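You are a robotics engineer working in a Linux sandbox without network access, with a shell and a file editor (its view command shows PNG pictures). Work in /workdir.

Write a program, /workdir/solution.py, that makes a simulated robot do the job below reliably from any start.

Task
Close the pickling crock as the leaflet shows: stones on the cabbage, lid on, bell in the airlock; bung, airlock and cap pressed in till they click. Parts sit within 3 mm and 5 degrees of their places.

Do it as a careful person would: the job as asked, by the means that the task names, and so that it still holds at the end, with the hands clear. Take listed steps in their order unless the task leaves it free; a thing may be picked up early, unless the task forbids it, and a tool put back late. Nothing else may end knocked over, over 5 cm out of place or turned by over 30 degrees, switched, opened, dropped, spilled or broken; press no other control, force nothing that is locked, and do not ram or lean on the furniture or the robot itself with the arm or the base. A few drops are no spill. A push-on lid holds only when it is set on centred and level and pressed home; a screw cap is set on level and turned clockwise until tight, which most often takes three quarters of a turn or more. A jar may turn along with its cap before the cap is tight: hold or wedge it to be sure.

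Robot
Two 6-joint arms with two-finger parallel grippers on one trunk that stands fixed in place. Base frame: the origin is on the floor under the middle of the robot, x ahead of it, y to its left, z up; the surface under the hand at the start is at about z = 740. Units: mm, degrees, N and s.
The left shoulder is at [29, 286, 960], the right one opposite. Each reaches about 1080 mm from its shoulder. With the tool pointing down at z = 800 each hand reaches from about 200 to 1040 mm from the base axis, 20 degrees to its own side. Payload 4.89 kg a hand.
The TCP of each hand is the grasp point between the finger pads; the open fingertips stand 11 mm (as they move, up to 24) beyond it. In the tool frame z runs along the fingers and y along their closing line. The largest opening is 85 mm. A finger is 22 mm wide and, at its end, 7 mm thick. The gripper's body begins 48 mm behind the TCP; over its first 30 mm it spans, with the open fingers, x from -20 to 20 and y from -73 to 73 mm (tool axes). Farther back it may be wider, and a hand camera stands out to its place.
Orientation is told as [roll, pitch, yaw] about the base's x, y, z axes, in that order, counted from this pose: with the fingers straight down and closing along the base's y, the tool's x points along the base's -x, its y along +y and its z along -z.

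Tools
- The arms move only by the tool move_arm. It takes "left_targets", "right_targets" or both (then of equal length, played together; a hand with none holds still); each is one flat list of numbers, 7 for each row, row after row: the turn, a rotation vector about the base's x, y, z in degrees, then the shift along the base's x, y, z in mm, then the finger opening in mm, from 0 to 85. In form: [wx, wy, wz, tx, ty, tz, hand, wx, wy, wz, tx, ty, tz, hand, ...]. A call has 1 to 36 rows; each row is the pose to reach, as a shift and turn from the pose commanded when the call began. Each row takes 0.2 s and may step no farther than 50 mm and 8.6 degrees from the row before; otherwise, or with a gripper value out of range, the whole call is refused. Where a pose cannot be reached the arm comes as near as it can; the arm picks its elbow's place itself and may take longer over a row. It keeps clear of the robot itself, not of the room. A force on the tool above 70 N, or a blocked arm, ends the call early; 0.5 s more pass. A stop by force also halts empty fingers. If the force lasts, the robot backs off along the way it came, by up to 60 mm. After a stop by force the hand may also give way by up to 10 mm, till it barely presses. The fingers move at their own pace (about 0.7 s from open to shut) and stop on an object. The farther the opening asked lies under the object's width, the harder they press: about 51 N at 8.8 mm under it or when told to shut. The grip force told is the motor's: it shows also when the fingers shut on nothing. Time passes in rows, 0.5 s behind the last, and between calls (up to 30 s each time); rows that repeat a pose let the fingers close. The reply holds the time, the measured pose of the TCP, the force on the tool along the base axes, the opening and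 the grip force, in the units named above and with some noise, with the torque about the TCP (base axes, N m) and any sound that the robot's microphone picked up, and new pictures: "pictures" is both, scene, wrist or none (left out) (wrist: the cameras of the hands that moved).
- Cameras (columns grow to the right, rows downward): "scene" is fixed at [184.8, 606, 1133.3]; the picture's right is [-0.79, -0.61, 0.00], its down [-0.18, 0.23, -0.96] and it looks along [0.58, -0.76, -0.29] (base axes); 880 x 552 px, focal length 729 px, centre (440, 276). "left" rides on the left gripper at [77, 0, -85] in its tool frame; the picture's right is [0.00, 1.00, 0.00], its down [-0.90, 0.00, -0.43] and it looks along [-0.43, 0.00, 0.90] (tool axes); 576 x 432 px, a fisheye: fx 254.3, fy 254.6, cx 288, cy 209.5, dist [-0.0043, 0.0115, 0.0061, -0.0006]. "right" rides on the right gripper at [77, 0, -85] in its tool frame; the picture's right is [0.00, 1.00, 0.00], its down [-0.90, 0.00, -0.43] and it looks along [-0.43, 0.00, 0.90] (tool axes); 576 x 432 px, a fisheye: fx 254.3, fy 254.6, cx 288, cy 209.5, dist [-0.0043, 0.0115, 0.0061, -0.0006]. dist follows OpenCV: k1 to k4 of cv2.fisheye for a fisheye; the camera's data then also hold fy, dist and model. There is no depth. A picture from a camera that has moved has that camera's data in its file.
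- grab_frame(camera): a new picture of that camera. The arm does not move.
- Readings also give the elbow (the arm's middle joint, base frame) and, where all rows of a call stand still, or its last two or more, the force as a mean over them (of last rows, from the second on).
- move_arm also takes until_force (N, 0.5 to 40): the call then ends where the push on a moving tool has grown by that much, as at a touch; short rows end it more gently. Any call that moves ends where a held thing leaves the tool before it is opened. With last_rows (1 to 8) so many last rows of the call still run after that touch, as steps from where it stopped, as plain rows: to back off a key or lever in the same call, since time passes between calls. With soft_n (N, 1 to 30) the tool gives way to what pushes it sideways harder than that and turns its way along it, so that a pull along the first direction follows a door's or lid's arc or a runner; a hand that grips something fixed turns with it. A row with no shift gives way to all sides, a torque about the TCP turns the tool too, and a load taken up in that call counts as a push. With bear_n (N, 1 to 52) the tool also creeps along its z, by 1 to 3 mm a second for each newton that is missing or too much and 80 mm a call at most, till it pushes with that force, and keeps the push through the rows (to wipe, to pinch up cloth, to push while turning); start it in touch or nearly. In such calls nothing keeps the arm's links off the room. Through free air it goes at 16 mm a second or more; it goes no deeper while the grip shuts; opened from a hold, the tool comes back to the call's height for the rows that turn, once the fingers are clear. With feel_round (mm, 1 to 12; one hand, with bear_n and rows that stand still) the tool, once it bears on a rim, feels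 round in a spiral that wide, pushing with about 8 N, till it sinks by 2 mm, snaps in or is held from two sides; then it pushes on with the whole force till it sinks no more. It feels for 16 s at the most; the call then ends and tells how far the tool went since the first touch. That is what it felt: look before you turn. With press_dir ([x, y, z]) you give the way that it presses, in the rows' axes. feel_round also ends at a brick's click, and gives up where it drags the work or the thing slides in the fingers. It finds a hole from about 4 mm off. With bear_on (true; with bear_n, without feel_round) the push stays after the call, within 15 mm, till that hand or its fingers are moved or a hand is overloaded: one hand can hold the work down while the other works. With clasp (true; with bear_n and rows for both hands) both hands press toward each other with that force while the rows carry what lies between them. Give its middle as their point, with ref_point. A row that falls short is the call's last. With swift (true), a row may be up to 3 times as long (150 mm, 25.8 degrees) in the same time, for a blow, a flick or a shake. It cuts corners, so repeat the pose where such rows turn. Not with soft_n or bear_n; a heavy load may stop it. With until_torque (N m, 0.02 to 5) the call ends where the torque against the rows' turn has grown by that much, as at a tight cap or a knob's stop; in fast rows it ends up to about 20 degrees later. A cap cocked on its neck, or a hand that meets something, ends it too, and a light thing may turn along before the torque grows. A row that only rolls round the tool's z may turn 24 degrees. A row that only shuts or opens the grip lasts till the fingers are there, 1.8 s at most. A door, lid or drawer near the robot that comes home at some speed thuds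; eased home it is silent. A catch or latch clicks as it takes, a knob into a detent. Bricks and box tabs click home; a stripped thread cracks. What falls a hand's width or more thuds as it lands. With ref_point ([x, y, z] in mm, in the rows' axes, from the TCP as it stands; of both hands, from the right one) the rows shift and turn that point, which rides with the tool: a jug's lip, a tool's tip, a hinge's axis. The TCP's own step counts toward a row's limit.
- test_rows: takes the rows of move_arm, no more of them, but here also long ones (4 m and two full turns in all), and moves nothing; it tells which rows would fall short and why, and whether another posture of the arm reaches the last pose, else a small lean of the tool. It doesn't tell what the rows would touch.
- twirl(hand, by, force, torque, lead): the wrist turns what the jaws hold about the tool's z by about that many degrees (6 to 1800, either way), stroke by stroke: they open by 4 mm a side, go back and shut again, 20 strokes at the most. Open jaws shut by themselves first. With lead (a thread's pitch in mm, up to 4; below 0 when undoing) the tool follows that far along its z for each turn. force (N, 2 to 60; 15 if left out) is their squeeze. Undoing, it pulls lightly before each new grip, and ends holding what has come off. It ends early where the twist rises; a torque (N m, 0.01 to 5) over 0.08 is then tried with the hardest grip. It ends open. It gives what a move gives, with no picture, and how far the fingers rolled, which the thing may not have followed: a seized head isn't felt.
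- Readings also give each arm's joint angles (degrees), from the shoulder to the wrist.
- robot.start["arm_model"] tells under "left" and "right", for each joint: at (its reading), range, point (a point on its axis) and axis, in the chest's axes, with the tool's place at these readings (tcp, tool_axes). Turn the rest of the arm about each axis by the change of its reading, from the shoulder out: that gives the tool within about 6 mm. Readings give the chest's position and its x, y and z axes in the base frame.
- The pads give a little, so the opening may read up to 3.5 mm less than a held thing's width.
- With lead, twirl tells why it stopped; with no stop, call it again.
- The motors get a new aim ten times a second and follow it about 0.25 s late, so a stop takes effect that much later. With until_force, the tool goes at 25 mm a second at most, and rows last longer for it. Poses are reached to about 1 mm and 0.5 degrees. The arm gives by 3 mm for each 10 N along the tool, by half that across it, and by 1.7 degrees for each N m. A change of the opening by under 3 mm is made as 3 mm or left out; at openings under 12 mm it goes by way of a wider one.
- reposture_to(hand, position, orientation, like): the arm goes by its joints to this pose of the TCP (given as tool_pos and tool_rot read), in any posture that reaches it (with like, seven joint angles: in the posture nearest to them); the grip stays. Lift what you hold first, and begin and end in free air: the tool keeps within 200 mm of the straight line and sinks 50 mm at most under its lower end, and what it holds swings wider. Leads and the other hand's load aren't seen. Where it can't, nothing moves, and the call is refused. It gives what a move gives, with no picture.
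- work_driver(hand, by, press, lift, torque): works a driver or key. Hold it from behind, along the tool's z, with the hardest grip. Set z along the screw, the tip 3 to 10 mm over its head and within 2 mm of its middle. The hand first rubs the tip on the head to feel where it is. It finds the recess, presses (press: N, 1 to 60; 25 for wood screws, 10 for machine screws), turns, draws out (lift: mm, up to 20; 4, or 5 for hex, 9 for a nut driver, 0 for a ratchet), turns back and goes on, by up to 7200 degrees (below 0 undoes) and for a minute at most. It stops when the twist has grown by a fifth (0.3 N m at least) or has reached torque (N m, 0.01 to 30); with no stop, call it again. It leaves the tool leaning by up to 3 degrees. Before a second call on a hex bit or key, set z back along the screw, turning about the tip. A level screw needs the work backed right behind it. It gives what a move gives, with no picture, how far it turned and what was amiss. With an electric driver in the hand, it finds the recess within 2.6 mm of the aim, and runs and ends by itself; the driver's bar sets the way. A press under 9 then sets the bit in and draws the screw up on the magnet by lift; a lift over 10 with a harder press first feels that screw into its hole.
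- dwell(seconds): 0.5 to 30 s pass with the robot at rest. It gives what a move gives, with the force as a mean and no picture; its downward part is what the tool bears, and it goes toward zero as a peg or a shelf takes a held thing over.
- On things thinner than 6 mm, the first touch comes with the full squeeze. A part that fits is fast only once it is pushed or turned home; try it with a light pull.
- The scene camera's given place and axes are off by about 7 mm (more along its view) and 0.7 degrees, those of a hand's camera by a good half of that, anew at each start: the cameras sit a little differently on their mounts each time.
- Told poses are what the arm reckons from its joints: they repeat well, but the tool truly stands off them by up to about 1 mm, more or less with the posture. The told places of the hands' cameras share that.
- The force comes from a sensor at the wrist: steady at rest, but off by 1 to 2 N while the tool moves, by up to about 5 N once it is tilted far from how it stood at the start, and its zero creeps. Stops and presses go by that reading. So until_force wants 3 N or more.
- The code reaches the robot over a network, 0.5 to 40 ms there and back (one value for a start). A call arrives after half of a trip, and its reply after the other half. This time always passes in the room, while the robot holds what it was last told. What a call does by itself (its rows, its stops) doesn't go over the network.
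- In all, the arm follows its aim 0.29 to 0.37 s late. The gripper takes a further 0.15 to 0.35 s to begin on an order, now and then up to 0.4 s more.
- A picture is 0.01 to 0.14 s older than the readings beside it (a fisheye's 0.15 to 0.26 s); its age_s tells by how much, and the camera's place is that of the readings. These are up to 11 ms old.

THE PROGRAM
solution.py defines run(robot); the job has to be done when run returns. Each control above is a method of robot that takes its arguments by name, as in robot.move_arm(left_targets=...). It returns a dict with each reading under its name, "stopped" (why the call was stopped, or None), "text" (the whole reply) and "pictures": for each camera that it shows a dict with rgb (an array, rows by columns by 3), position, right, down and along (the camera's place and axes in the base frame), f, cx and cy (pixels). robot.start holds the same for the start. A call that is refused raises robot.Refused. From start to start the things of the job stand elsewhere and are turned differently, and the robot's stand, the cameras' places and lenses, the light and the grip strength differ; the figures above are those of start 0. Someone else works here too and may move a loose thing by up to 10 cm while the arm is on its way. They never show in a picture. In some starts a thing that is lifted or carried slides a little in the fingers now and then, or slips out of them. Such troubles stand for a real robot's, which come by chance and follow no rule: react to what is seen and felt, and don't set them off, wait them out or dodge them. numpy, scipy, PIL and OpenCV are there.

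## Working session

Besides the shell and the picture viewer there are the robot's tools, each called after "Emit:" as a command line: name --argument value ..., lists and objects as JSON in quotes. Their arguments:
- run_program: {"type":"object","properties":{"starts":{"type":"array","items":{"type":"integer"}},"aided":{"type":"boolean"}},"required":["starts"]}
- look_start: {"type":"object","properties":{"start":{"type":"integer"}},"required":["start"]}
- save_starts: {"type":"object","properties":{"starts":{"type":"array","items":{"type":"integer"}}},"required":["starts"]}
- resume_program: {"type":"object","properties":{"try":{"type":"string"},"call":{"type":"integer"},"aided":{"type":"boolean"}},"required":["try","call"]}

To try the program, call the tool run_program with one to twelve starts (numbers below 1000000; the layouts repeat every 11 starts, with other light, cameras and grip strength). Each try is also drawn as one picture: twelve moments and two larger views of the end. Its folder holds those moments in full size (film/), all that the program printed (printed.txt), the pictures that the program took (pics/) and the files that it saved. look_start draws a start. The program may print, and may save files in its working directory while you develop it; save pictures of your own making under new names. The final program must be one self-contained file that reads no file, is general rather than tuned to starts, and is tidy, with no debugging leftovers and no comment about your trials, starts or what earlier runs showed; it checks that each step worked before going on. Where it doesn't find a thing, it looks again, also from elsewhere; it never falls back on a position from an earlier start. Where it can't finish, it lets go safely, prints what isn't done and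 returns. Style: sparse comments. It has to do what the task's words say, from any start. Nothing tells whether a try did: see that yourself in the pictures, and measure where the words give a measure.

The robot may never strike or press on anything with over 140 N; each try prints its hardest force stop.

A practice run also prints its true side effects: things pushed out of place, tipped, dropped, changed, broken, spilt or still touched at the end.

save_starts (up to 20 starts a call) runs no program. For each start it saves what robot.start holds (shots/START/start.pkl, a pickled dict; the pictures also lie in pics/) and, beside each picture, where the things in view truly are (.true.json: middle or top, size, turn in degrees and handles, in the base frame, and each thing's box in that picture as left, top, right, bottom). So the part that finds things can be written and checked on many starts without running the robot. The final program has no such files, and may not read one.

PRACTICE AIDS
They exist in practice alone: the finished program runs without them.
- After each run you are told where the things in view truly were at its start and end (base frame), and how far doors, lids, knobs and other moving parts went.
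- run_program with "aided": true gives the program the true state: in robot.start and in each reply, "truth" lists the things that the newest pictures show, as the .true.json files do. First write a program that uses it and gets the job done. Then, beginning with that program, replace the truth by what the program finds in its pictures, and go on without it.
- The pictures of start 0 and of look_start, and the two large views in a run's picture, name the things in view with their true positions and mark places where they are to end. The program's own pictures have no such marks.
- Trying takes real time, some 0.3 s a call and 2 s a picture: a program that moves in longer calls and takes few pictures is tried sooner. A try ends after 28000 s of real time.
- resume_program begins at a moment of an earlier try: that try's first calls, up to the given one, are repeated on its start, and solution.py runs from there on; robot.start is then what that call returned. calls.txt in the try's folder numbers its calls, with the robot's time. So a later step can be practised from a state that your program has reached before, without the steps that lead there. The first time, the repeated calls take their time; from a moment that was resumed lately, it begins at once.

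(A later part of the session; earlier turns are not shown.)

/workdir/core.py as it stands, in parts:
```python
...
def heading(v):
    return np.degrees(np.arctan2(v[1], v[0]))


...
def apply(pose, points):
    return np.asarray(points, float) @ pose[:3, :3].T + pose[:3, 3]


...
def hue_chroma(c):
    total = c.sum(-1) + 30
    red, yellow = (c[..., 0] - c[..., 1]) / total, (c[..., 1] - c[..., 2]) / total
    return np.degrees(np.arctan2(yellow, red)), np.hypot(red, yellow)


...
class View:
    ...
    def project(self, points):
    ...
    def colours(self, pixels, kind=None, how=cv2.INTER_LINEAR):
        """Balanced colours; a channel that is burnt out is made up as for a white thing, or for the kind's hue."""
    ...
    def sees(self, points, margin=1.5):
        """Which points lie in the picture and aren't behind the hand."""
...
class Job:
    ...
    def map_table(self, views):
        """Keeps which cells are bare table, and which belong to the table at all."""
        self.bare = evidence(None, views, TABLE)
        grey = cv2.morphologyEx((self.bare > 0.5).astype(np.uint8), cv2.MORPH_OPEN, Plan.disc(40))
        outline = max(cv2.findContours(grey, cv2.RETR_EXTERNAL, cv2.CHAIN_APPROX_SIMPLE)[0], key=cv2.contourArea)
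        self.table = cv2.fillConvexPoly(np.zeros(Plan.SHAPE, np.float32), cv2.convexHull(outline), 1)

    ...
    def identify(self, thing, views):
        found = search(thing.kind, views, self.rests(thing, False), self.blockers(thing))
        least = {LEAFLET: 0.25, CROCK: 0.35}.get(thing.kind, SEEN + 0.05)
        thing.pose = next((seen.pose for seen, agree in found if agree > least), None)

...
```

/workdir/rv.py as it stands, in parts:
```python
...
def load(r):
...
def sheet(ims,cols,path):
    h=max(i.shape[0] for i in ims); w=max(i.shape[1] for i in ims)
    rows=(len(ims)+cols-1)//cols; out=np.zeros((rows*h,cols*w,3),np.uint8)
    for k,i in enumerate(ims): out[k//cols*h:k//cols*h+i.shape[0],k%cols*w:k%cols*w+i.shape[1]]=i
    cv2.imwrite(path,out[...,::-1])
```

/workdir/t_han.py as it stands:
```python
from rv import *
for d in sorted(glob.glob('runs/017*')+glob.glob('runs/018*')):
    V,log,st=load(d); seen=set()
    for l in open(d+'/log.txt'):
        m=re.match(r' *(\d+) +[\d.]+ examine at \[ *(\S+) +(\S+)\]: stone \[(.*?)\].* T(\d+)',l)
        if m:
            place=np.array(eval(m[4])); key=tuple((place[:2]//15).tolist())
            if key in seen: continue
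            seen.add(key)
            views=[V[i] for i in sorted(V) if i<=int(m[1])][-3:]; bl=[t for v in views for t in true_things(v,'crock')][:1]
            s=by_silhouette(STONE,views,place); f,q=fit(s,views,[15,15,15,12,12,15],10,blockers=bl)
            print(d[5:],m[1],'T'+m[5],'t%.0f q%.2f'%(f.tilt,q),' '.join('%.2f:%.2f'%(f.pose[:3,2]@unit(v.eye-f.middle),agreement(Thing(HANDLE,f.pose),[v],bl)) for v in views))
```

Emit:
run_program --starts '[60,64,133,125,19]' --aided true

```text
start 60: the program ran to its end; ended at 307 s after 191 calls; force stops 0; side effects: none; picture: runs/034_start60/film.png
truly, at the start (base frame, mm): pickling crock middle [794.0, -172.0, 797.0], turned -90.0 degrees; pickling stone middle [696.0, 120.0, 757.0], turned 96.0 degrees; pickling stone middle [832.0, 42.0, 757.0], turned 125.0 degrees; oak lid middle [789.0, -406.0, 759.0], turned 60.0 degrees; float bell middle [626.0, -128.0, 766.0], turned 48.0 degrees; bored bung middle [602.0, -502.0, 752.0], turned -58.0 degrees; airlock middle [541.0, -135.0, 758.0], turned 34.0 degrees; airlock cap middle [892.0, -591.0, 746.0], turned 63.0 degrees; airlock holder middle [790.0, 200.0, 754.0], turned -90.0 degrees; leaflet middle [1048.0, -236.0, 873.0], turned -96.0 degrees
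truly, at the end (base frame, mm): pickling crock middle [794.0, -172.0, 797.0], turned -90.0 degrees; pickling stone middle [785.0, -137.0, 825.0], turned 15.0 degrees; pickling stone middle [806.0, -208.0, 825.0], turned -165.0 degrees; oak lid middle [795.0, -172.0, 866.0], turned 90.0 degrees; float bell middle [796.0, -172.0, 926.0], turned 44.0 degrees; bored bung middle [795.0, -172.0, 884.0], turned -22.0 degrees; airlock middle [795.0, -172.0, 916.0], turned -171.0 degrees; airlock cap middle [795.0, -172.0, 956.0], turned 95.0 degrees
Trying again: the cap is not where it was.
The crock is closed.

start 64: the program ran to its end; ended at 360 s after 208 calls; force stops 0; side effects: none; picture: runs/034_start64/film.png
truly, at the start (base frame, mm): pickling crock middle [792.0, -235.0, 797.0], turned -90.0 degrees; pickling stone middle [586.0, -145.0, 757.0], turned 163.0 degrees; pickling stone middle [965.0, 115.0, 757.0], turned -60.0 degrees; oak lid middle [783.0, -436.0, 759.0], turned -89.0 degrees; float bell middle [891.0, -593.0, 766.0], turned -4.0 degrees; bored bung middle [639.0, -246.0, 752.0], turned -14.0 degrees; airlock middle [774.0, 21.0, 758.0], turned 74.0 degrees; airlock cap middle [761.0, -720.0, 746.0], turned 174.0 degrees; airlock holder middle [790.0, 150.0, 754.0], turned -90.0 degrees
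truly, at the end (base frame, mm): pickling crock middle [792.0, -235.0, 797.0], turned -90.0 degrees; oak lid middle [790.0, -235.0, 866.0], turned -72.0 degrees; float bell middle [791.0, -235.0, 926.0], turned 16.0 degrees; bored bung middle [790.0, -235.0, 884.0], turned -12.0 degrees; airlock middle [790.0, -235.0, 916.0], turned 137.0 degrees; airlock cap middle [790.0, -235.0, 956.0], turned -157.0 degrees
 70 125.3    !! stopped in row 4 (left hand): the held thing left the tool; the commanded pose is now the measured one []
Trying again: the left arm stopped in row 4 (left hand): the held thing left the tool; the commanded pose is now the measured one.
164 285.7    !! stopped in row 9 (right hand): the held thing left the tool; the commanded pose is now the measured one []
Trying again: the right arm stopped in row 9 (right hand): the held thing left the tool; the commanded pose is now the measured one.
The crock is closed.

start 133: the program ran to its end; ended at 394 s after 155 calls; force stops 0; side effects: none; picture: runs/034_start133/film.png
truly, at the start (base frame, mm): pickling crock middle [545.0, -83.0, 797.0], turned -55.0 degrees; pickling stone middle [649.0, 189.0, 757.0], turned 100.0 degrees; pickling stone middle [863.0, -26.0, 757.0], turned 167.0 degrees; oak lid middle [804.0, -285.0, 759.0], turned 175.0 degrees; float bell middle [892.0, -118.0, 766.0], turned 81.0 degrees; bored bung middle [667.0, -320.0, 752.0], turned 177.0 degrees; airlock middle [878.0, 315.0, 758.0], turned 97.0 degrees; airlock cap middle [952.0, -449.0, 746.0], turned -131.0 degrees; airlock holder middle [790.0, 300.0, 754.0], turned -90.0 degrees
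truly, at the end (base frame, mm): pickling crock middle [545.0, -83.0, 797.0], turned -55.0 degrees; pickling stone middle [649.0, 189.0, 757.0], turned 100.0 degrees; pickling stone middle [863.0, -26.0, 757.0], turned 167.0 degrees; oak lid middle [804.0, -285.0, 759.0], turned 175.0 degrees; float bell middle [892.0, -118.0, 766.0], turned 81.0 degrees; bored bung middle [667.0, -320.0, 752.0], turned 177.0 degrees; airlock middle [878.0, 315.0, 758.0], turned 97.0 degrees; airlock cap middle [952.0, -449.0, 746.0], turned -131.0 degrees
Stopped: the airlock was not found.
Not done: stone, stone, lid, bung, airlock, bell, cap.

start 125: the program ran to its end; ended at 292 s after 174 calls; force stops 0; side effects: none; picture: runs/034_start125/film.png
truly, at the start (base frame, mm): pickling crock middle [837.0, -227.0, 797.0], turned -17.0 degrees; pickling stone middle [666.0, -34.0, 757.0], turned -14.0 degrees; pickling stone middle [904.0, -21.0, 757.0], turned 24.0 degrees; oak lid middle [669.0, -561.0, 759.0], turned 62.0 degrees; float bell middle [675.0, -392.0, 766.0], turned 154.0 degrees; bored bung middle [646.0, -297.0, 752.0], turned -145.0 degrees; airlock middle [707.0, 106.0, 758.0], turned 171.0 degrees; airlock cap middle [954.0, -425.0, 746.0], turned 136.0 degrees
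truly, at the end (base frame, mm): pickling crock middle [837.0, -227.0, 797.0], turned -17.0 degrees; pickling stone middle [838.0, -189.0, 825.0], turned 0.0 degrees; pickling stone middle [837.0, -265.0, 825.0], turned 180.0 degrees; oak lid middle [838.0, -227.0, 866.0], turned 92.0 degrees; float bell middle [839.0, -227.0, 926.0], turned 156.0 degrees; bored bung middle [838.0, -227.0, 884.0], turned -144.0 degrees; airlock middle [838.0, -227.0, 916.0], turned 180.0 degrees; airlock cap middle [838.0, -227.0, 956.0], turned 152.0 degrees
The crock is closed.

start 19: the program ran to its end; ended at 295 s after 171 calls; force stops 0; side effects: none; picture: runs/034_start19/film.png
truly, at the start (base frame, mm): pickling crock middle [856.0, -311.0, 797.0], turned 0.0 degrees; pickling stone middle [664.0, 122.0, 757.0], turned 116.0 degrees; pickling stone middle [868.0, -50.0, 757.0], turned 102.0 degrees; oak lid middle [551.0, -290.0, 759.0], turned 161.0 degrees; float bell middle [778.0, 66.0, 766.0], turned 56.0 degrees; bored bung middle [589.0, -133.0, 752.0], turned 26.0 degrees; airlock middle [646.0, 285.0, 758.0], turned 124.0 degrees; airlock cap middle [881.0, -466.0, 746.0], turned 116.0 degrees; airlock holder middle [790.0, 300.0, 754.0], turned -90.0 degrees
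truly, at the end (base frame, mm): pickling crock middle [856.0, -311.0, 797.0], turned 0.0 degrees; oak lid middle [855.0, -310.0, 866.0], turned 161.0 degrees; float bell middle [855.0, -310.0, 926.0], turned 28.0 degrees; bored bung middle [855.0, -310.0, 884.0], turned 10.0 degrees; airlock middle [855.0, -310.0, 916.0], turned 135.0 degrees; airlock cap middle [855.0, -310.0, 956.0], turned 41.0 degrees
The crock is closed.
```

```bash
cd /workdir && (time python3 t_han.py) 2>&1 | tail -40
```

```text
017_start23 49 T152 t28 q0.96 0.76:0.00 0.42:0.10 0.70:0.00
017_start24 50 T0 t0 q0.86 0.99:0.56 0.80:0.85 0.93:0.61
017_start24 82 T0 t13 q0.96 0.95:0.63 0.70:0.15 0.84:0.49
017_start25 49 T0 t3 q0.94 1.00:0.62 0.89:0.89 0.97:0.62
017_start25 78 T0 t3 q0.90 0.98:0.67 0.81:0.42 0.93:0.36
017_start26 49 T0 t11 q0.73 0.79:0.58 0.55:0.22 0.63:0.21
017_start26 91 T0 t14 q0.85 0.83:0.58 0.50:0.14 0.82:0.70
017_start27 50 T0 t18 q0.72 0.88:0.38 0.48:0.36 0.85:0.50
017_start27 76 T0 t2 q0.95 0.87:0.66 0.72:0.95 0.96:0.77
017_start27 101 T0 t27 q0.28 0.96:0.19 0.55:0.25 0.78:0.11
017_start28 49 T0 t7 q0.79 0.87:0.26 0.68:0.37 0.74:0.30
017_start28 83 T0 t1 q0.96 0.91:0.72 0.75:0.89 0.98:0.52
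017_start28 102 T0 t1 q0.91 0.99:0.51 0.83:0.73 0.97:0.59
018_start29 51 T0 t1 q0.99 0.99:0.44 0.87:0.84 0.98:0.50
018_start29 87 T0 t9 q0.13 0.93:0.50 0.63:0.44 0.82:0.60
018_start30 50 T0 t1 q0.91 0.99:0.63 0.79:0.70 0.94:0.36
018_start30 81 T0 t0 q0.86 0.99:0.25 0.77:0.71 0.92:0.66
018_start31 50 T0 t7 q0.82 0.88:0.65 0.78:0.27 0.85:0.32
018_start31 63 T0 t3 q0.79 0.84:0.39 0.67:0.57 0.78:0.28
018_start31 97 T0 t15 q0.87 0.96:0.41 0.71:0.25 0.87:0.54
018_start32 50 T152 t75 q0.32 0.50:0.23 0.35:0.16 0.66:0.20
018_start32 73 T152 t30 q0.80 0.91:0.00 0.95:0.00 0.82:0.00
018_start32 95 T142 t38 q0.84 0.47:0.22 0.05:0.05 0.51:0.25
018_start32 162 T142 t38 q0.95 0.74:0.00 0.30:0.11 0.76:0.00
018_start32 242 T142 t38 q0.85 0.61:0.03 0.11:0.02 0.50:0.26
018_start32 262 T142 t38 q0.84 0.63:0.29 0.18:0.26 0.67:0.31
018_start32 296 T142 t38 q0.92 0.69:0.00 0.22:0.05 0.65:0.30
018_start33 50 T0 t13 q0.90 0.80:0.25 0.50:0.36 0.69:0.44
018_start33 89 T0 t2 q0.85 0.99:0.09 0.86:0.34 0.98:0.89
018_start33 100 T0 t2 q0.83 0.89:0.70 0.63:0.66 0.85:0.40
018_start34 50 T0 t1 q0.89 0.94:0.75 0.73:0.85 0.95:0.70
018_start34 85 T0 t13 q0.95 0.95:0.66 0.64:0.47 0.86:0.67
018_start34 98 T0 t2 q0.82 0.90:0.63 0.86:0.69 0.99:0.52

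real	0m32.475s
user	0m31.317s
sys	0m0.867s
```

```bash
cd /workdir && cat runs/034_start133/log.txt | cut -c1-200; cat v8.py v10.py rv.py; ls runs/034_start133/pics | head -80
```

```text
 14  19.6 identify leaflet [929.8, 320.3, 872.0] t0.0 q0.29 
 14  19.6 identify crock [548.2, -79.9, 797.0] t0.0 err [3.2, 3.1, 0.0] T0 q0.31 
 14  19.6 identify lid [807.5, -281.1, 759.0] t0.0 err [3.5, 3.9, 0.0] T0 q0.45 
 14  19.6 identify stone [644.2, 190.4, 756.8] t0.0 err [-4.8, 1.4, -0.2] T0 dyaw -0.1 q0.52 
 14  19.6 identify none q0.00 
 14  19.6 identify holder [784.8, 302.3, 753.8] t0.0 q0.82 
 22  37.3 calibrate right [ 3.9 -1.6  4.7] [-0.08 -0.07 -0.41] 
 31  54.1 calibrate left [-5.4 -1.5  1.7] [-0.14  0.04 -0.56] 
 31  54.1 identify leaflet [938.7, 305.7, 872.0] t0.0 q0.32 
 31  54.1 identify crock [545.4, -82.1, 797.0] t0.0 err [0.4, 0.9, 0.0] T0 q0.91 
 31  54.1 identify lid [804.2, -284.7, 759.0] t0.0 err [0.2, 0.3, 0.0] T0 q0.80 
 31  54.1 identify stone [649.0, 190.5, 756.7] t0.0 err [0.0, 1.5, -0.3] T0 dyaw 0.5 q0.78 
 31  54.1 identify none q0.00 
 31  54.1 identify holder [790.0, 301.4, 753.8] t0.0 err [-0.0, 1.4, -0.1] T0 q0.99 
 31  54.1 identify bung [666.3, -320.1, 752.5] t0.0 err [-0.7, -0.1, 0.5] T0 q0.86 
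 31  54.1 identify none q0.00 
 31  54.1 identify none q0.00 
 31  54.1 identify cap [952.2, -449.1, 746.0] t0.0 err [0.2, -0.1, 0.0] T0 q0.92 
 51  95.7 examine at [646. 188.]: stone [649.3, 187.6, 771.7] t0.0 err [0.3, -1.4, 14.7] T0 dyaw 4.7 q0.50  (6.1s)
 58 114.7 examine at [863. -30.]: stone [862.9, -26.2, 756.7] t0.0 err [-0.1, -0.2, -0.3] T0 dyaw 0.1 q0.94  (4.3s)
 79 163.6 examine at [808. 208.]: airlock [820.6, -193.3, 776.1] t90.0 err [-57.4, -508.3, 18.1] T90 q0.23  (10.3s)
 85 183.9 examine at [1132.  554.]: airlock [1138.3, 556.1, 758.1] t90.0 err [260.3, 241.1, 0.1] T90 q0.33  (9.8s)
 91 202.8 examine at [ 838. -339.]: airlock [843.7, -335.4, 776.1] t90.0 err [-34.3, -650.4, 18.1] T90 q0.18  (10.8s)
 99 232.0 examine at [810. -95.]: airlock [892.4, -112.0, 797.3] t180.0 err [14.4, -427.0, 39.3] T90 q0.31  (11.2s)
131 306.6 examine at [1131.  561.]: airlock [1142.4, 563.5, 758.1] t90.0 err [264.4, 248.5, 0.1] T90 q0.31  (9.4s)
138 330.6 examine at [812. 203.]: airlock [829.5, -214.2, 771.2] t106.0 err [-48.5, -529.2, 13.2] T90 q0.39 ASKEW (10.7s)
145 354.0 examine at [ 830. -214.]: airlock [809.6, 109.9, 758.1] t90.0 err [-68.4, -205.1, 0.1] T90 q0.21  (9.7s)
152 377.1 examine at [956.  83.]: airlock [910.8, -48.3, 758.1] t90.0 err [32.8, -363.3, 0.1] T90 q0.28  (10.2s)
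Stopped: the airlock was not found.
Not done: stone, stone, lid, bung, airlock, bell, cap.
"""v8.py RUN:n,n,n ... : contact sheet of chosen pictures (the first one at or after each call)"""
from rv import *
ims=[]
for a in sys.argv[1:]:
    d,ns=a.split(':'); V,log,st=load('runs/'+d)
    for n in ns.split(','):
        v=V[min(k for k in V if k>=int(n))]; ims.append(draw(v,[],1))
sheet(ims,3,'v/a.png')
"""v10.py RUN:n,n:kind ...: enlarged crops of a thing"""
from rv import *
ims=[]
for a in sys.argv[1:]:
    d,ns,k=a.split(':'); V,log,st=load('runs/'+d)
    for n in ns.split(','):
        v=V[min(j for j in V if j>=int(n))]
        T=true_things(v,k)
        if not T: continue
        t=T[0]; p=v.project(t.middle[None])[0]; r=int(254*max(t.kind.radius,t.kind.height/2)*1.4/norm(t.middle-v.eye))+4
        im=cv2.getRectSubPix(v.rgb,(2*r,2*r),tuple(map(float,p))); im=cv2.resize(im,(240,240),interpolation=cv2.INTER_CUBIC)
        cv2.putText(im,'%s %d'%(d[-2:],v.n),(3,14),0,0.5,(0,255,255),1); ims.append(im)
sheet(ims,6,'v/a.png')
"""load views from a rec.pkl"""
import pickle, re, sys, glob
import solution as S
from solution import *
N={v:k for k,v in S._NAMES.items()}
KINDS={k.name:k for k in (LEAFLET,CROCK,HOLDER,STONE,LID,BUNG,AIRLOCK,BELL,CAP)}
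class FA: pass
def folder(r): return glob.glob('runs/%03d_*'%r)[0] if isinstance(r,int) else r
def pics(d,e): return sorted([f for f in glob.glob(d+'/pics/*.'+e) if '/000_' not in f and 'true' not in f],key=lambda f:int(f.split('/')[-1].split('_')[0]))
def load(r):
    d=folder(r)
    import os,json
    if os.path.exists(d+'/rec.pkl'): start,log=pickle.load(open(d+'/rec.pkl','rb'))
    else:
        start={}; log=[('x',{},{})]*500
        nums=[int(l.split()[0]) for l in open(d+'/calls.txt') if 'grab' in l]
        for n,f in zip(nums,pics(d,'json')):
            c=os.path.basename(f)[:-5].split('_')[1]
            p=json.load(open(f)); T=frame(np.array([p['right'],p['down'],p['along']]).T,p['position'])@inv(CAMERA_MOUNT)
            log[n-1]=('grab_frame',{'camera':c},{'pictures':{c:p},'left_tool_pos':0,c+'_tool_pos':T[:3,3],c+'_tool_rot':tool_angles(T),c+'_opening':85})
    txt=open(d+('/log.txt' if os.path.exists(d+'/log.txt') else '/printed.txt')).read()
    arms={}
    for n in ('left','right'):
        a=FA(); a.calibrated=True; a.name=n; a.mount=CAMERA_MOUNT.copy(); a.balance=np.ones(3,np.float32)
        m=re.findall(r'calibrate %s \[(.*?)\] \[(.*?)\]'%n,txt)
        if m:
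            t,w=[np.array(x.split(),float) for x in m[-1]]
            a.mount=frame((turn(w)@CAMERA_MOUNT)[:3,:3],CAMERA_MOUNT[:3,3]+t)
        arms[n]=a
    views={}; rd=start; files=iter(pics(d,'png'))
    for i,(name,kw,rep) in enumerate(log,1):
        if 'left_tool_pos' in rep: rd=rep
        if name=='grab_frame' and kw['camera'] in arms:
            a=arms[kw['camera']]; a.tool=tool_pose(rd[a.name+'_tool_pos'],rd[a.name+'_tool_rot']); a.opening=rd[a.name+'_opening']
            p=dict(rep['pictures'][a.name]); p['rgb']=cv2.imread(next(files))[...,::-1].copy()
            v=View(a,p); v.rgb=p['rgb']; v.truth=rep.get('truth') or []; v.n=i; views[i]=v
    for a in arms.values():
        vs=[v for v in views.values() if v.arm is a][:3]
        if vs: c=table_colour(vs); a.grey=c.mean(); a.balance=(c.mean()/c).astype(np.float32)
    src=open(d+'/solution.py').read() if os.path.exists(d+'/solution.py') else ''
    m=re.search(r'^PRESET = (.*)$',src,re.M)
    if m:
        P=eval(m.group(1))
        for n,a in arms.items(): a.mount=np.array(P['mount'][n]); a.balance=np.array(P['balance'][n],np.float32)
    return views,log,start
def true_things(v,name=None):
    out=[]
    for t in v.truth:
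        if t['name'] not in N or t['name']=='leaflet': continue
        k=KINDS[N[t['name']]]
        if name and k.name!=name: continue
        p=spin(t['yaw'])@turn([0,t['tilt'] if t['tilt']>10 else 0,0])@shift(-k.middle)
        c=np.array(t['centre'],float)
        if k is CROCK: c[2]=740+k.middle[2]-0
        out.append(Thing(k,shift(c)@p))
    return out
def draw(v,things=(),scale=2,box=None,reach=4,blockers=(),gain=1):
    im=cv2.resize(np.clip(v.rgb*float(gain),0,255).astype(np.uint8),None,fx=scale,fy=scale,interpolation=cv2.INTER_CUBIC)
    for th in things:
        pts,off,w,g=match(v,th,reach,blockers)
        for p,o,ww in zip(v.project(pts),off,w):
            col=(0,255,0) if ww>0.5 and abs(o)<1 else (255,255,0) if ww>0.5 else (255,0,0)
            cv2.circle(im,tuple(np.rint((p+0.5)*scale-0.5).astype(int).tolist()),1,col,-1)
    if box: im=im[box[1]*scale:box[3]*scale,box[0]*scale:box[2]*scale]
    im=im.copy(); cv2.putText(im,str(v.n),(5,20),0,0.7,(0,255,255),2)
    return im
def sheet(ims,cols,path):
    h=max(i.shape[0] for i in ims); w=max(i.shape[1] for i in ims)
    rows=(len(ims)+cols-1)//cols; out=np.zeros((rows*h,cols*w,3),np.uint8)
    for k,i in enumerate(ims): out[k//cols*h:k//cols*h+i.shape[0],k%cols*w:k%cols*w+i.shape[1]]=i
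    cv2.imwrite(path,out[...,::-1])
000_left.json
000_left.png
000_right.json
000_right.png
000_scene.json
000_scene.png
002_left.json
002_left.png
006_left.json
006_left.png
008_left.json
008_left.png
012_right.json
012_right.png
014_right.json
014_right.png
017_right.json
017_right.png
020_right.json
020_right.png
022_right.json
022_right.png
025_right.json
025_right.png
027_right.json
027_right.png
031_left.json
031_left.png
034_left.json
034_left.png
036_left.json
036_left.png
039_left.json
039_left.png
042_left.json
042_left.png
044_left.json
044_left.png
046_left.json
046_left.png
050_right.json
050_right.png
052_right.json
052_right.png
055_right.json
055_right.png
059_left.json
059_left.png
062_left.json
062_left.png
064_left.json
064_left.png
068_right.json
068_right.png
071_right.json
071_right.png
073_right.json
073_right.png
077_left.json
077_left.png
079_left.json
079_left.png
082_left.json
082_left.png
085_right.json
085_right.png
088_right.json
088_right.png
090_right.json
090_right.png
094_left.json
094_left.png
096_left.json
096_left.png
099_left.json
099_left.png
102_left.json
102_left.png
104_left.json
104_left.png
```

View /workdir/runs/034_start133/film.png

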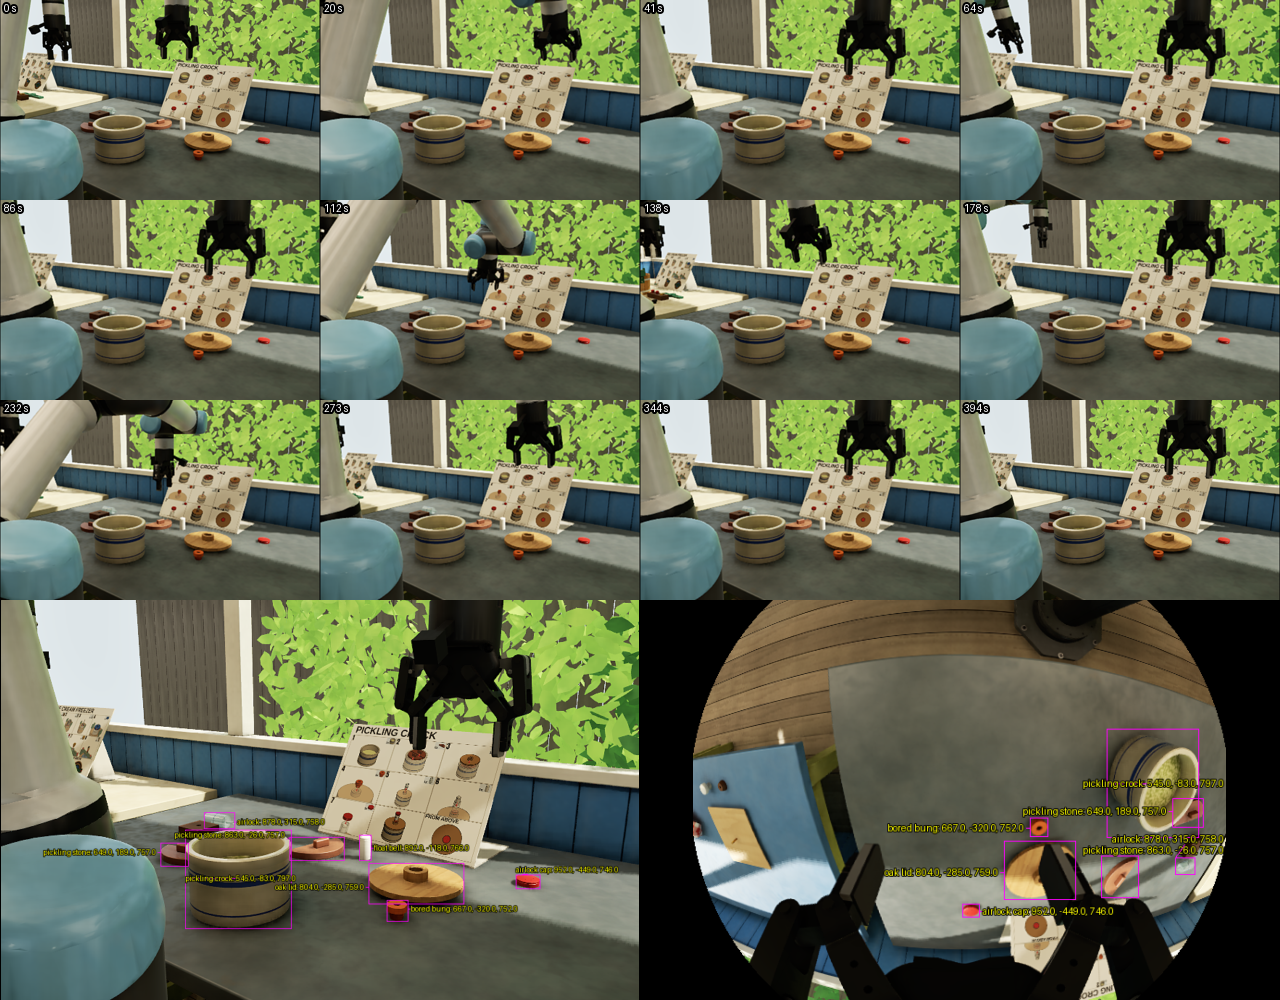

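```bash
cd /workdir && python3 v8.py 034_start133:1,3,7,9,13,14 && cat t_leaf.py; grep -h leaflet runs/0[23]*/log.txt | awk '{print $5,$6,$7,$9}' | sort | uniq | head -100
```

```text
from rv import *
import solution as S
ims=[]
for d in sorted(sum([glob.glob('runs/'+p) for p in sys.argv[1:]],[])):
    V,log,st=load(d); views=[V[k] for k in sorted(V)[:6]]
    class R: start=pickle.load(open('shots/0/start.pkl','rb'))
    job=Job(R); job.map_table(views)
    c=evidence(LEAFLET,views,TABLE)
    g=guesses(LEAFLET,views,0,0,job.table,3)
    f=search(LEAFLET,views,job.rests(job.leaflet,False),[])
    print(d,[(t.middle[:2].round().tolist(),round(float(s),2)) for t,s in g],[(t.middle[:2].round().tolist(),round(float(s),2)) for t,s in f])
    im=(np.dstack([c,c,c*0.7+0.3*job.table])*255).astype(np.uint8)
    for t,s in g:
        cv2.polylines(im,[cv2.convexHull(Plan.cells(np.vstack(t.parts))[:,::-1].astype(np.int32))],True,(255,0,0))
    for t,s in f[:1]:
        cv2.polylines(im,[cv2.convexHull(Plan.cells(np.vstack(t.parts))[:,::-1].astype(np.int32))],True,(0,255,0))
    ims.append(im[::-1,::-1][:300,130:670])
sheet(ims,3,'v/a.png')
[1018.7, -230.7, 872.0] err
[1020.1, -235.1, 872.0] q0.59
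[1020.7, -232.4, 872.0] q0.64
[1021.6, -232.3, 872.0] q0.64
[1022.0, -233.8, 872.0] q0.63
[1024.3, -235.4, 872.0] err
[1025.7, -237.6, 872.0] err
[1027.0, -234.1, 872.0] err
[1027.0, -91.0, 872.0] q0.28
[1035.1, -235.6, 872.0] err
[1035.6, -97.8, 872.0] err
[1036.1, -33.6, 872.0] err
[1037.8, -61.8, 872.0] q0.37
[1037.9, -236.0, 872.0] q0.68
[1038.2, -235.0, 872.0] q0.66
[1038.6, -64.7, 872.0] q0.45
[1039.0, -234.3, 872.0] q0.67
[1039.2, -176.7, 872.0] q0.56
[1039.5, -239.4, 872.0] err
[1039.7, -185.7, 872.0] err
[1040.0, -176.3, 872.0] q0.65
[1040.3, -177.9, 872.0] q0.59
[1040.7, -181.1, 872.0] err
[1040.8, -56.4, 872.0] q0.51
[1041.0, -176.1, 872.0] err
[1041.2, -57.2, 872.0] q0.53
[1041.5, -57.0, 872.0] q0.52
[1041.9, -177.3, 872.0] q0.54
[1042.7, -178.5, 872.0] q0.54
[1043.1, -181.5, 872.0] err
[1043.7, -182.3, 872.0] err
[1045.0, -240.7, 872.0] err
[1045.0, -63.2, 872.0] q0.34
[1045.3, -47.7, 872.0] q0.22
[1048.9, -129.6, 872.0] q0.61
[1048.9, -130.2, 872.0] q0.61
[1049.2, -131.2, 872.0] q0.51
[1052.7, -128.4, 872.0] q0.44
[1077.8, -313.1, 872.0] err
[1082.3, -308.1, 872.0] q0.67
[1082.7, -309.9, 872.0] q0.71
[1083.3, -307.6, 872.0] q0.58
[1083.7, -308.6, 872.0] q0.59
[1084.8, -306.2, 872.0] err
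[1085.2, -314.6, 872.0] err
[1087.7, -314.6, 872.0] err
[1099.5, -27.5, 872.0] q0.57
[1099.9, -49.6, 872.0] q0.34
[1100.5, -43.5, 872.0] q0.65
[1101.1, -44.0, 872.0] q0.61
[1101.4, -25.4, 872.0] q0.57
[1103.1, -101.5, 872.0] q0.48
[1103.2, -31.1, 872.0] q0.47
[1103.7, -93.1, 872.0] q0.55
[1104.0, -26.1, 872.0] q0.61
[1104.0, -93.8, 872.0] q0.53
[1104.3, -25.9, 872.0] q0.65
[1105.2, -43.7, 872.0] q0.43
[1105.4, -26.1, 872.0] q0.63
[1105.8, -93.2, 872.0] q0.47
[1110.0, -95.2, 872.0] q0.45
[1227.6, -531.4, 872.0] q0.31
[1228.7, 309.4, 872.0] q0.43
[1236.2, -532.6, 872.0] q0.36
[929.8, 320.3, 872.0] q0.29
[938.7, 305.7, 872.0] q0.32
```

View /workdir/v/a.png

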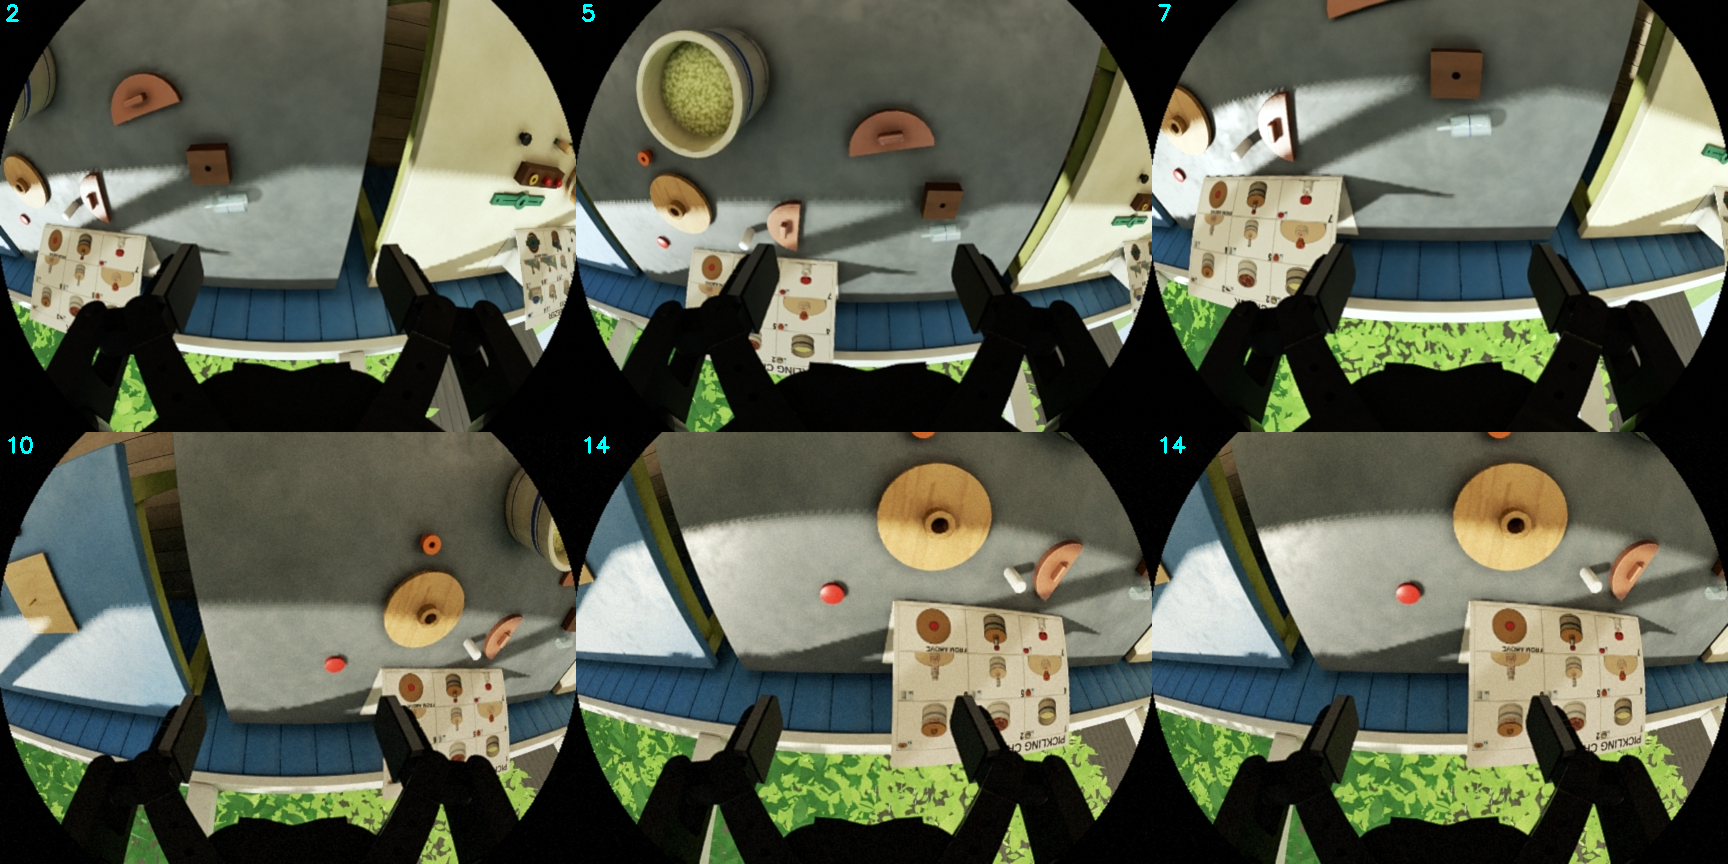

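```bash
cd /workdir && grep -l -E "leaflet \[12[23]|leaflet \[9|identify none" runs/0[123]*/log.txt | while read f; do echo $f $(grep -E "identify" $f | awk '{printf "%s ", ($4=="leaflet")? $4 $5 $6 : substr($4,1,4)}'); done | cut -c1-220 | tail -40; ls shots | wc -l
cat > t_sun.py <<'E'
import cv2, glob, numpy as np, os
ds=sorted(glob.glob('shots/*'),key=lambda d:int(d.split('/')[1]))
ims=[]
for d in ds:
    f=glob.glob(d+'/pics/*scene.png')
    if not f: continue
    im=cv2.resize(cv2.imread(f[0])[130:,60:],(160,82),interpolation=cv2.INTER_AREA); cv2.putText(im,d.split('/')[1],(2,78),0,0.45,(0,255,255),1); ims.append(im)
cols=11; rows=(len(ims)+cols-1)//cols; out=np.zeros((rows*82,cols*160,3),np.uint8)
for k,i in enumerate(ims): out[k//cols*82:k//cols*82+82,k%cols*160:k%cols*160+160]=i
cv2.imwrite('v/a.png',out); print(len(ims))
E
python3 t_sun.py
```

```text
runs/017_start23/log.txt none croc lid ston ston hold none croc lid ston ston hold bung airl bell cap
runs/017_start25/log.txt none croc lid ston ston hold none croc lid ston ston hold bung airl bell cap
runs/017_start27/log.txt none croc lid ston ston hold none croc lid ston ston hold bung airl bell cap
runs/017_start28/log.txt leaflet[1039.1,-183.5, croc lid ston ston hold none croc lid ston ston hold bung airl bell cap
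runs/024_start36/log.txt leaflet[1228.7,309.4, croc lid ston ston hold leaflet[1104.0,-93.8, croc lid ston ston hold bung airl bell cap
runs/024_start41/log.txt leaflet[1027.0,-91.0, croc lid ston none hold leaflet[1035.6,-97.8, croc lid ston ston hold bung airl bell cap
runs/031_start58/log.txt leaflet[1110.0,-95.2, none lid ston ston hold leaflet[1103.7,-93.1, croc lid ston ston hold bung airl bell cap
runs/031_start60/log.txt leaflet[1024.3,-235.4, croc none ston ston hold leaflet[1020.1,-235.1, croc none ston ston hold none none none cap
runs/034_start133/log.txt leaflet[929.8,320.3, croc lid ston none hold leaflet[938.7,305.7, croc lid ston none hold bung none none cap
runs/034_start19/log.txt leaflet[1236.2,-532.6, croc lid ston ston hold leaflet[1227.6,-531.4, croc lid ston ston hold bung airl bell cap
120
120
```

View /workdir/v/a.png

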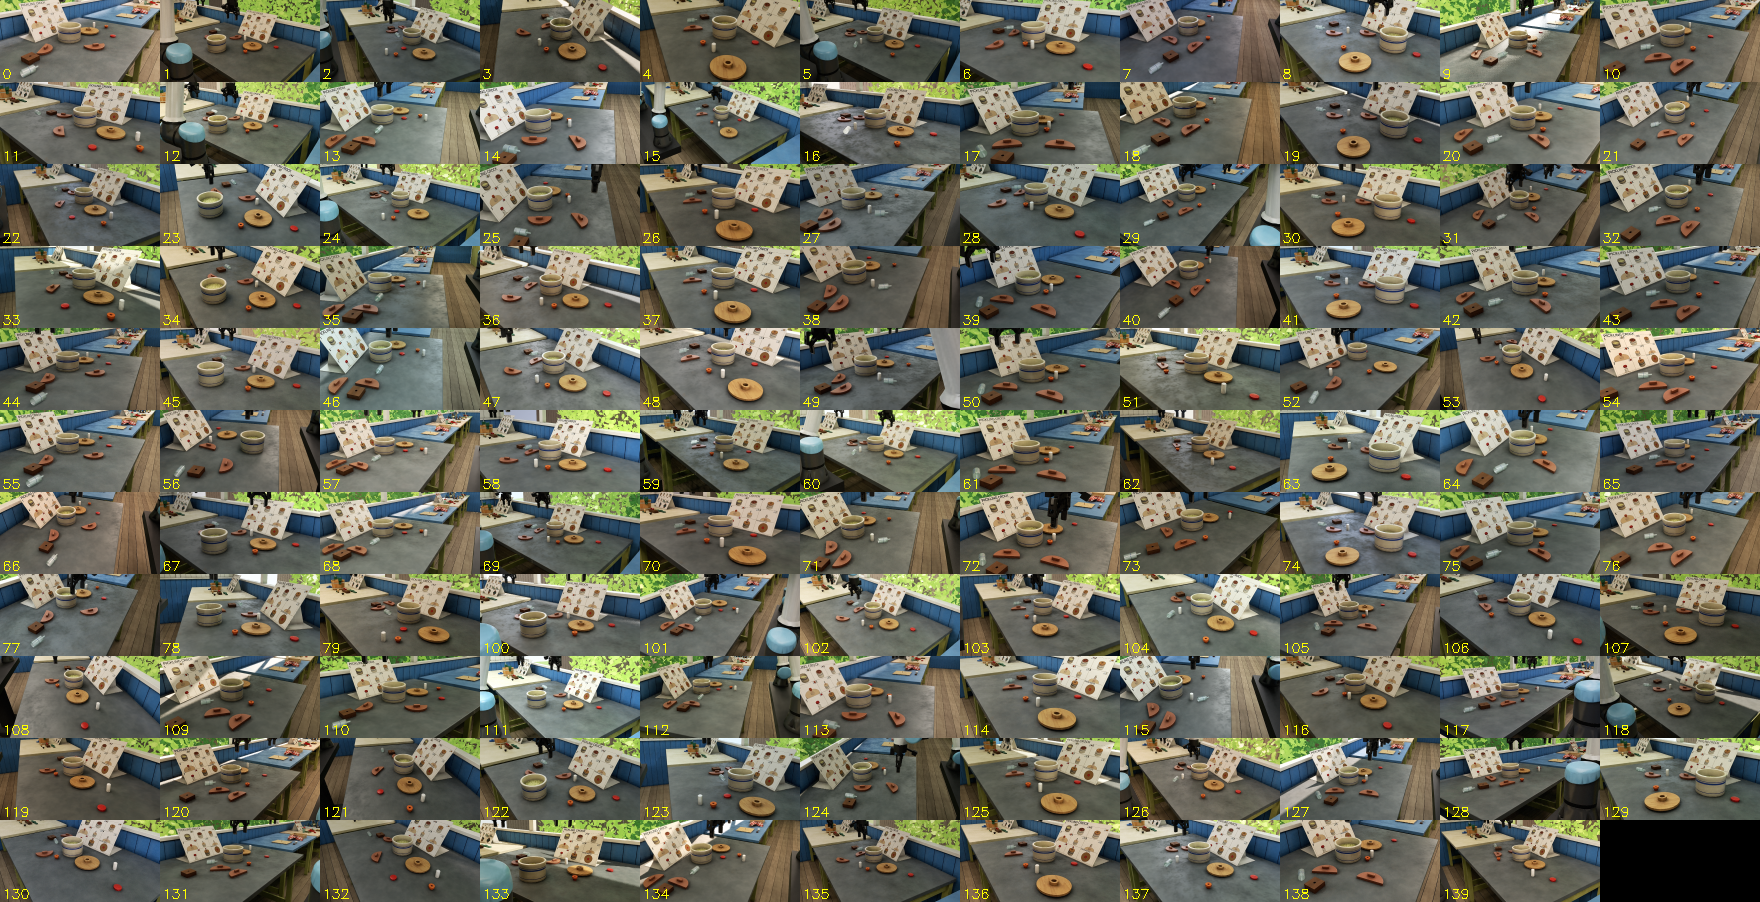

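```bash
cd /workdir && cat > t_rect.py <<'E'
from rv import *
ims=[]
for d in ['027_start48','027_start50','027_start53','034_start125','027_start44','034_start64']:
    V,log,st=load('runs/'+d); views=[V[k] for k in sorted(V)[:6]]
    class R: start=pickle.load(open('shots/0/start.pkl','rb'))
    job=Job(R); job.map_table(views); job.identify(job.leaflet,views); P=job.leaflet.pose
    ys,zs=np.meshgrid(np.arange(240,-240,-1.),np.arange(280,-20,-1.))
    pts=apply(P,np.dstack([zs/2,ys,zs]))
    tot=0;W=1e-3
    for v in views:
        w=v.sees(pts.reshape(-1,3)[::1],4).reshape(ys.shape)*1.0/norm(pts-v.eye,axis=-1)**4*1e11
        tot=tot+w[...,None]*v.colours(v.project(pts)); W=W+w
    im=np.clip(tot/W[...,None],0,255).astype(np.uint8).copy()
    h,c=hue_chroma(im[20:280,40:440].astype(float)); print(d,P[:2,3].round(),heading(P[:3,0]).round(1),np.median(h).round(),np.percentile(c,[10,50,80,90,97]).round(3))
    for y in range(-200,201,100): cv2.line(im,(240-y,290),(240-y,300),(255,0,0))
    for z in range(0,281,50): cv2.line(im,(0,280-z),(10,280-z),(255,0,0))
    ims.append(im)
sheet(ims,3,'v/a.png')
E
python3 t_rect.py
```

```text
  0   0.0 identify leaflet [1082.8, -309.8, 872.0] t0.0 q0.71 
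027_start48 [1017. -312.] 1.5 11.0 [0.013 0.018 0.034 0.078 0.18 ]
  0   0.0 identify leaflet [1040.2, -177.8, 872.0] t0.0 q0.59 
027_start50 [ 975. -171.] -6.2 9.0 [0.026 0.031 0.053 0.107 0.201]
  0   0.0 identify leaflet [1039.0, -234.3, 872.0] t0.0 q0.67 
027_start53 [ 973. -242.] 6.8 0.0 [0.    0.017 0.036 0.087 0.185]
  0   0.0 identify leaflet [1082.3, -308.1, 872.0] t0.0 q0.67 
034_start125 [1016. -310.] 1.6 -5.0 [0.017 0.02  0.042 0.095 0.195]
  0   0.0 identify leaflet [1042.6, -178.5, 872.0] t0.0 q0.54 
027_start44 [ 977. -181.] 2.2 0.0 [0.018 0.02  0.042 0.088 0.183]
  0   0.0 identify leaflet [1038.2, -235.0, 872.0] t0.0 q0.66 
034_start64 [ 973. -243.] 6.8 -45.0 [0.017 0.025 0.031 0.061 0.164]
```

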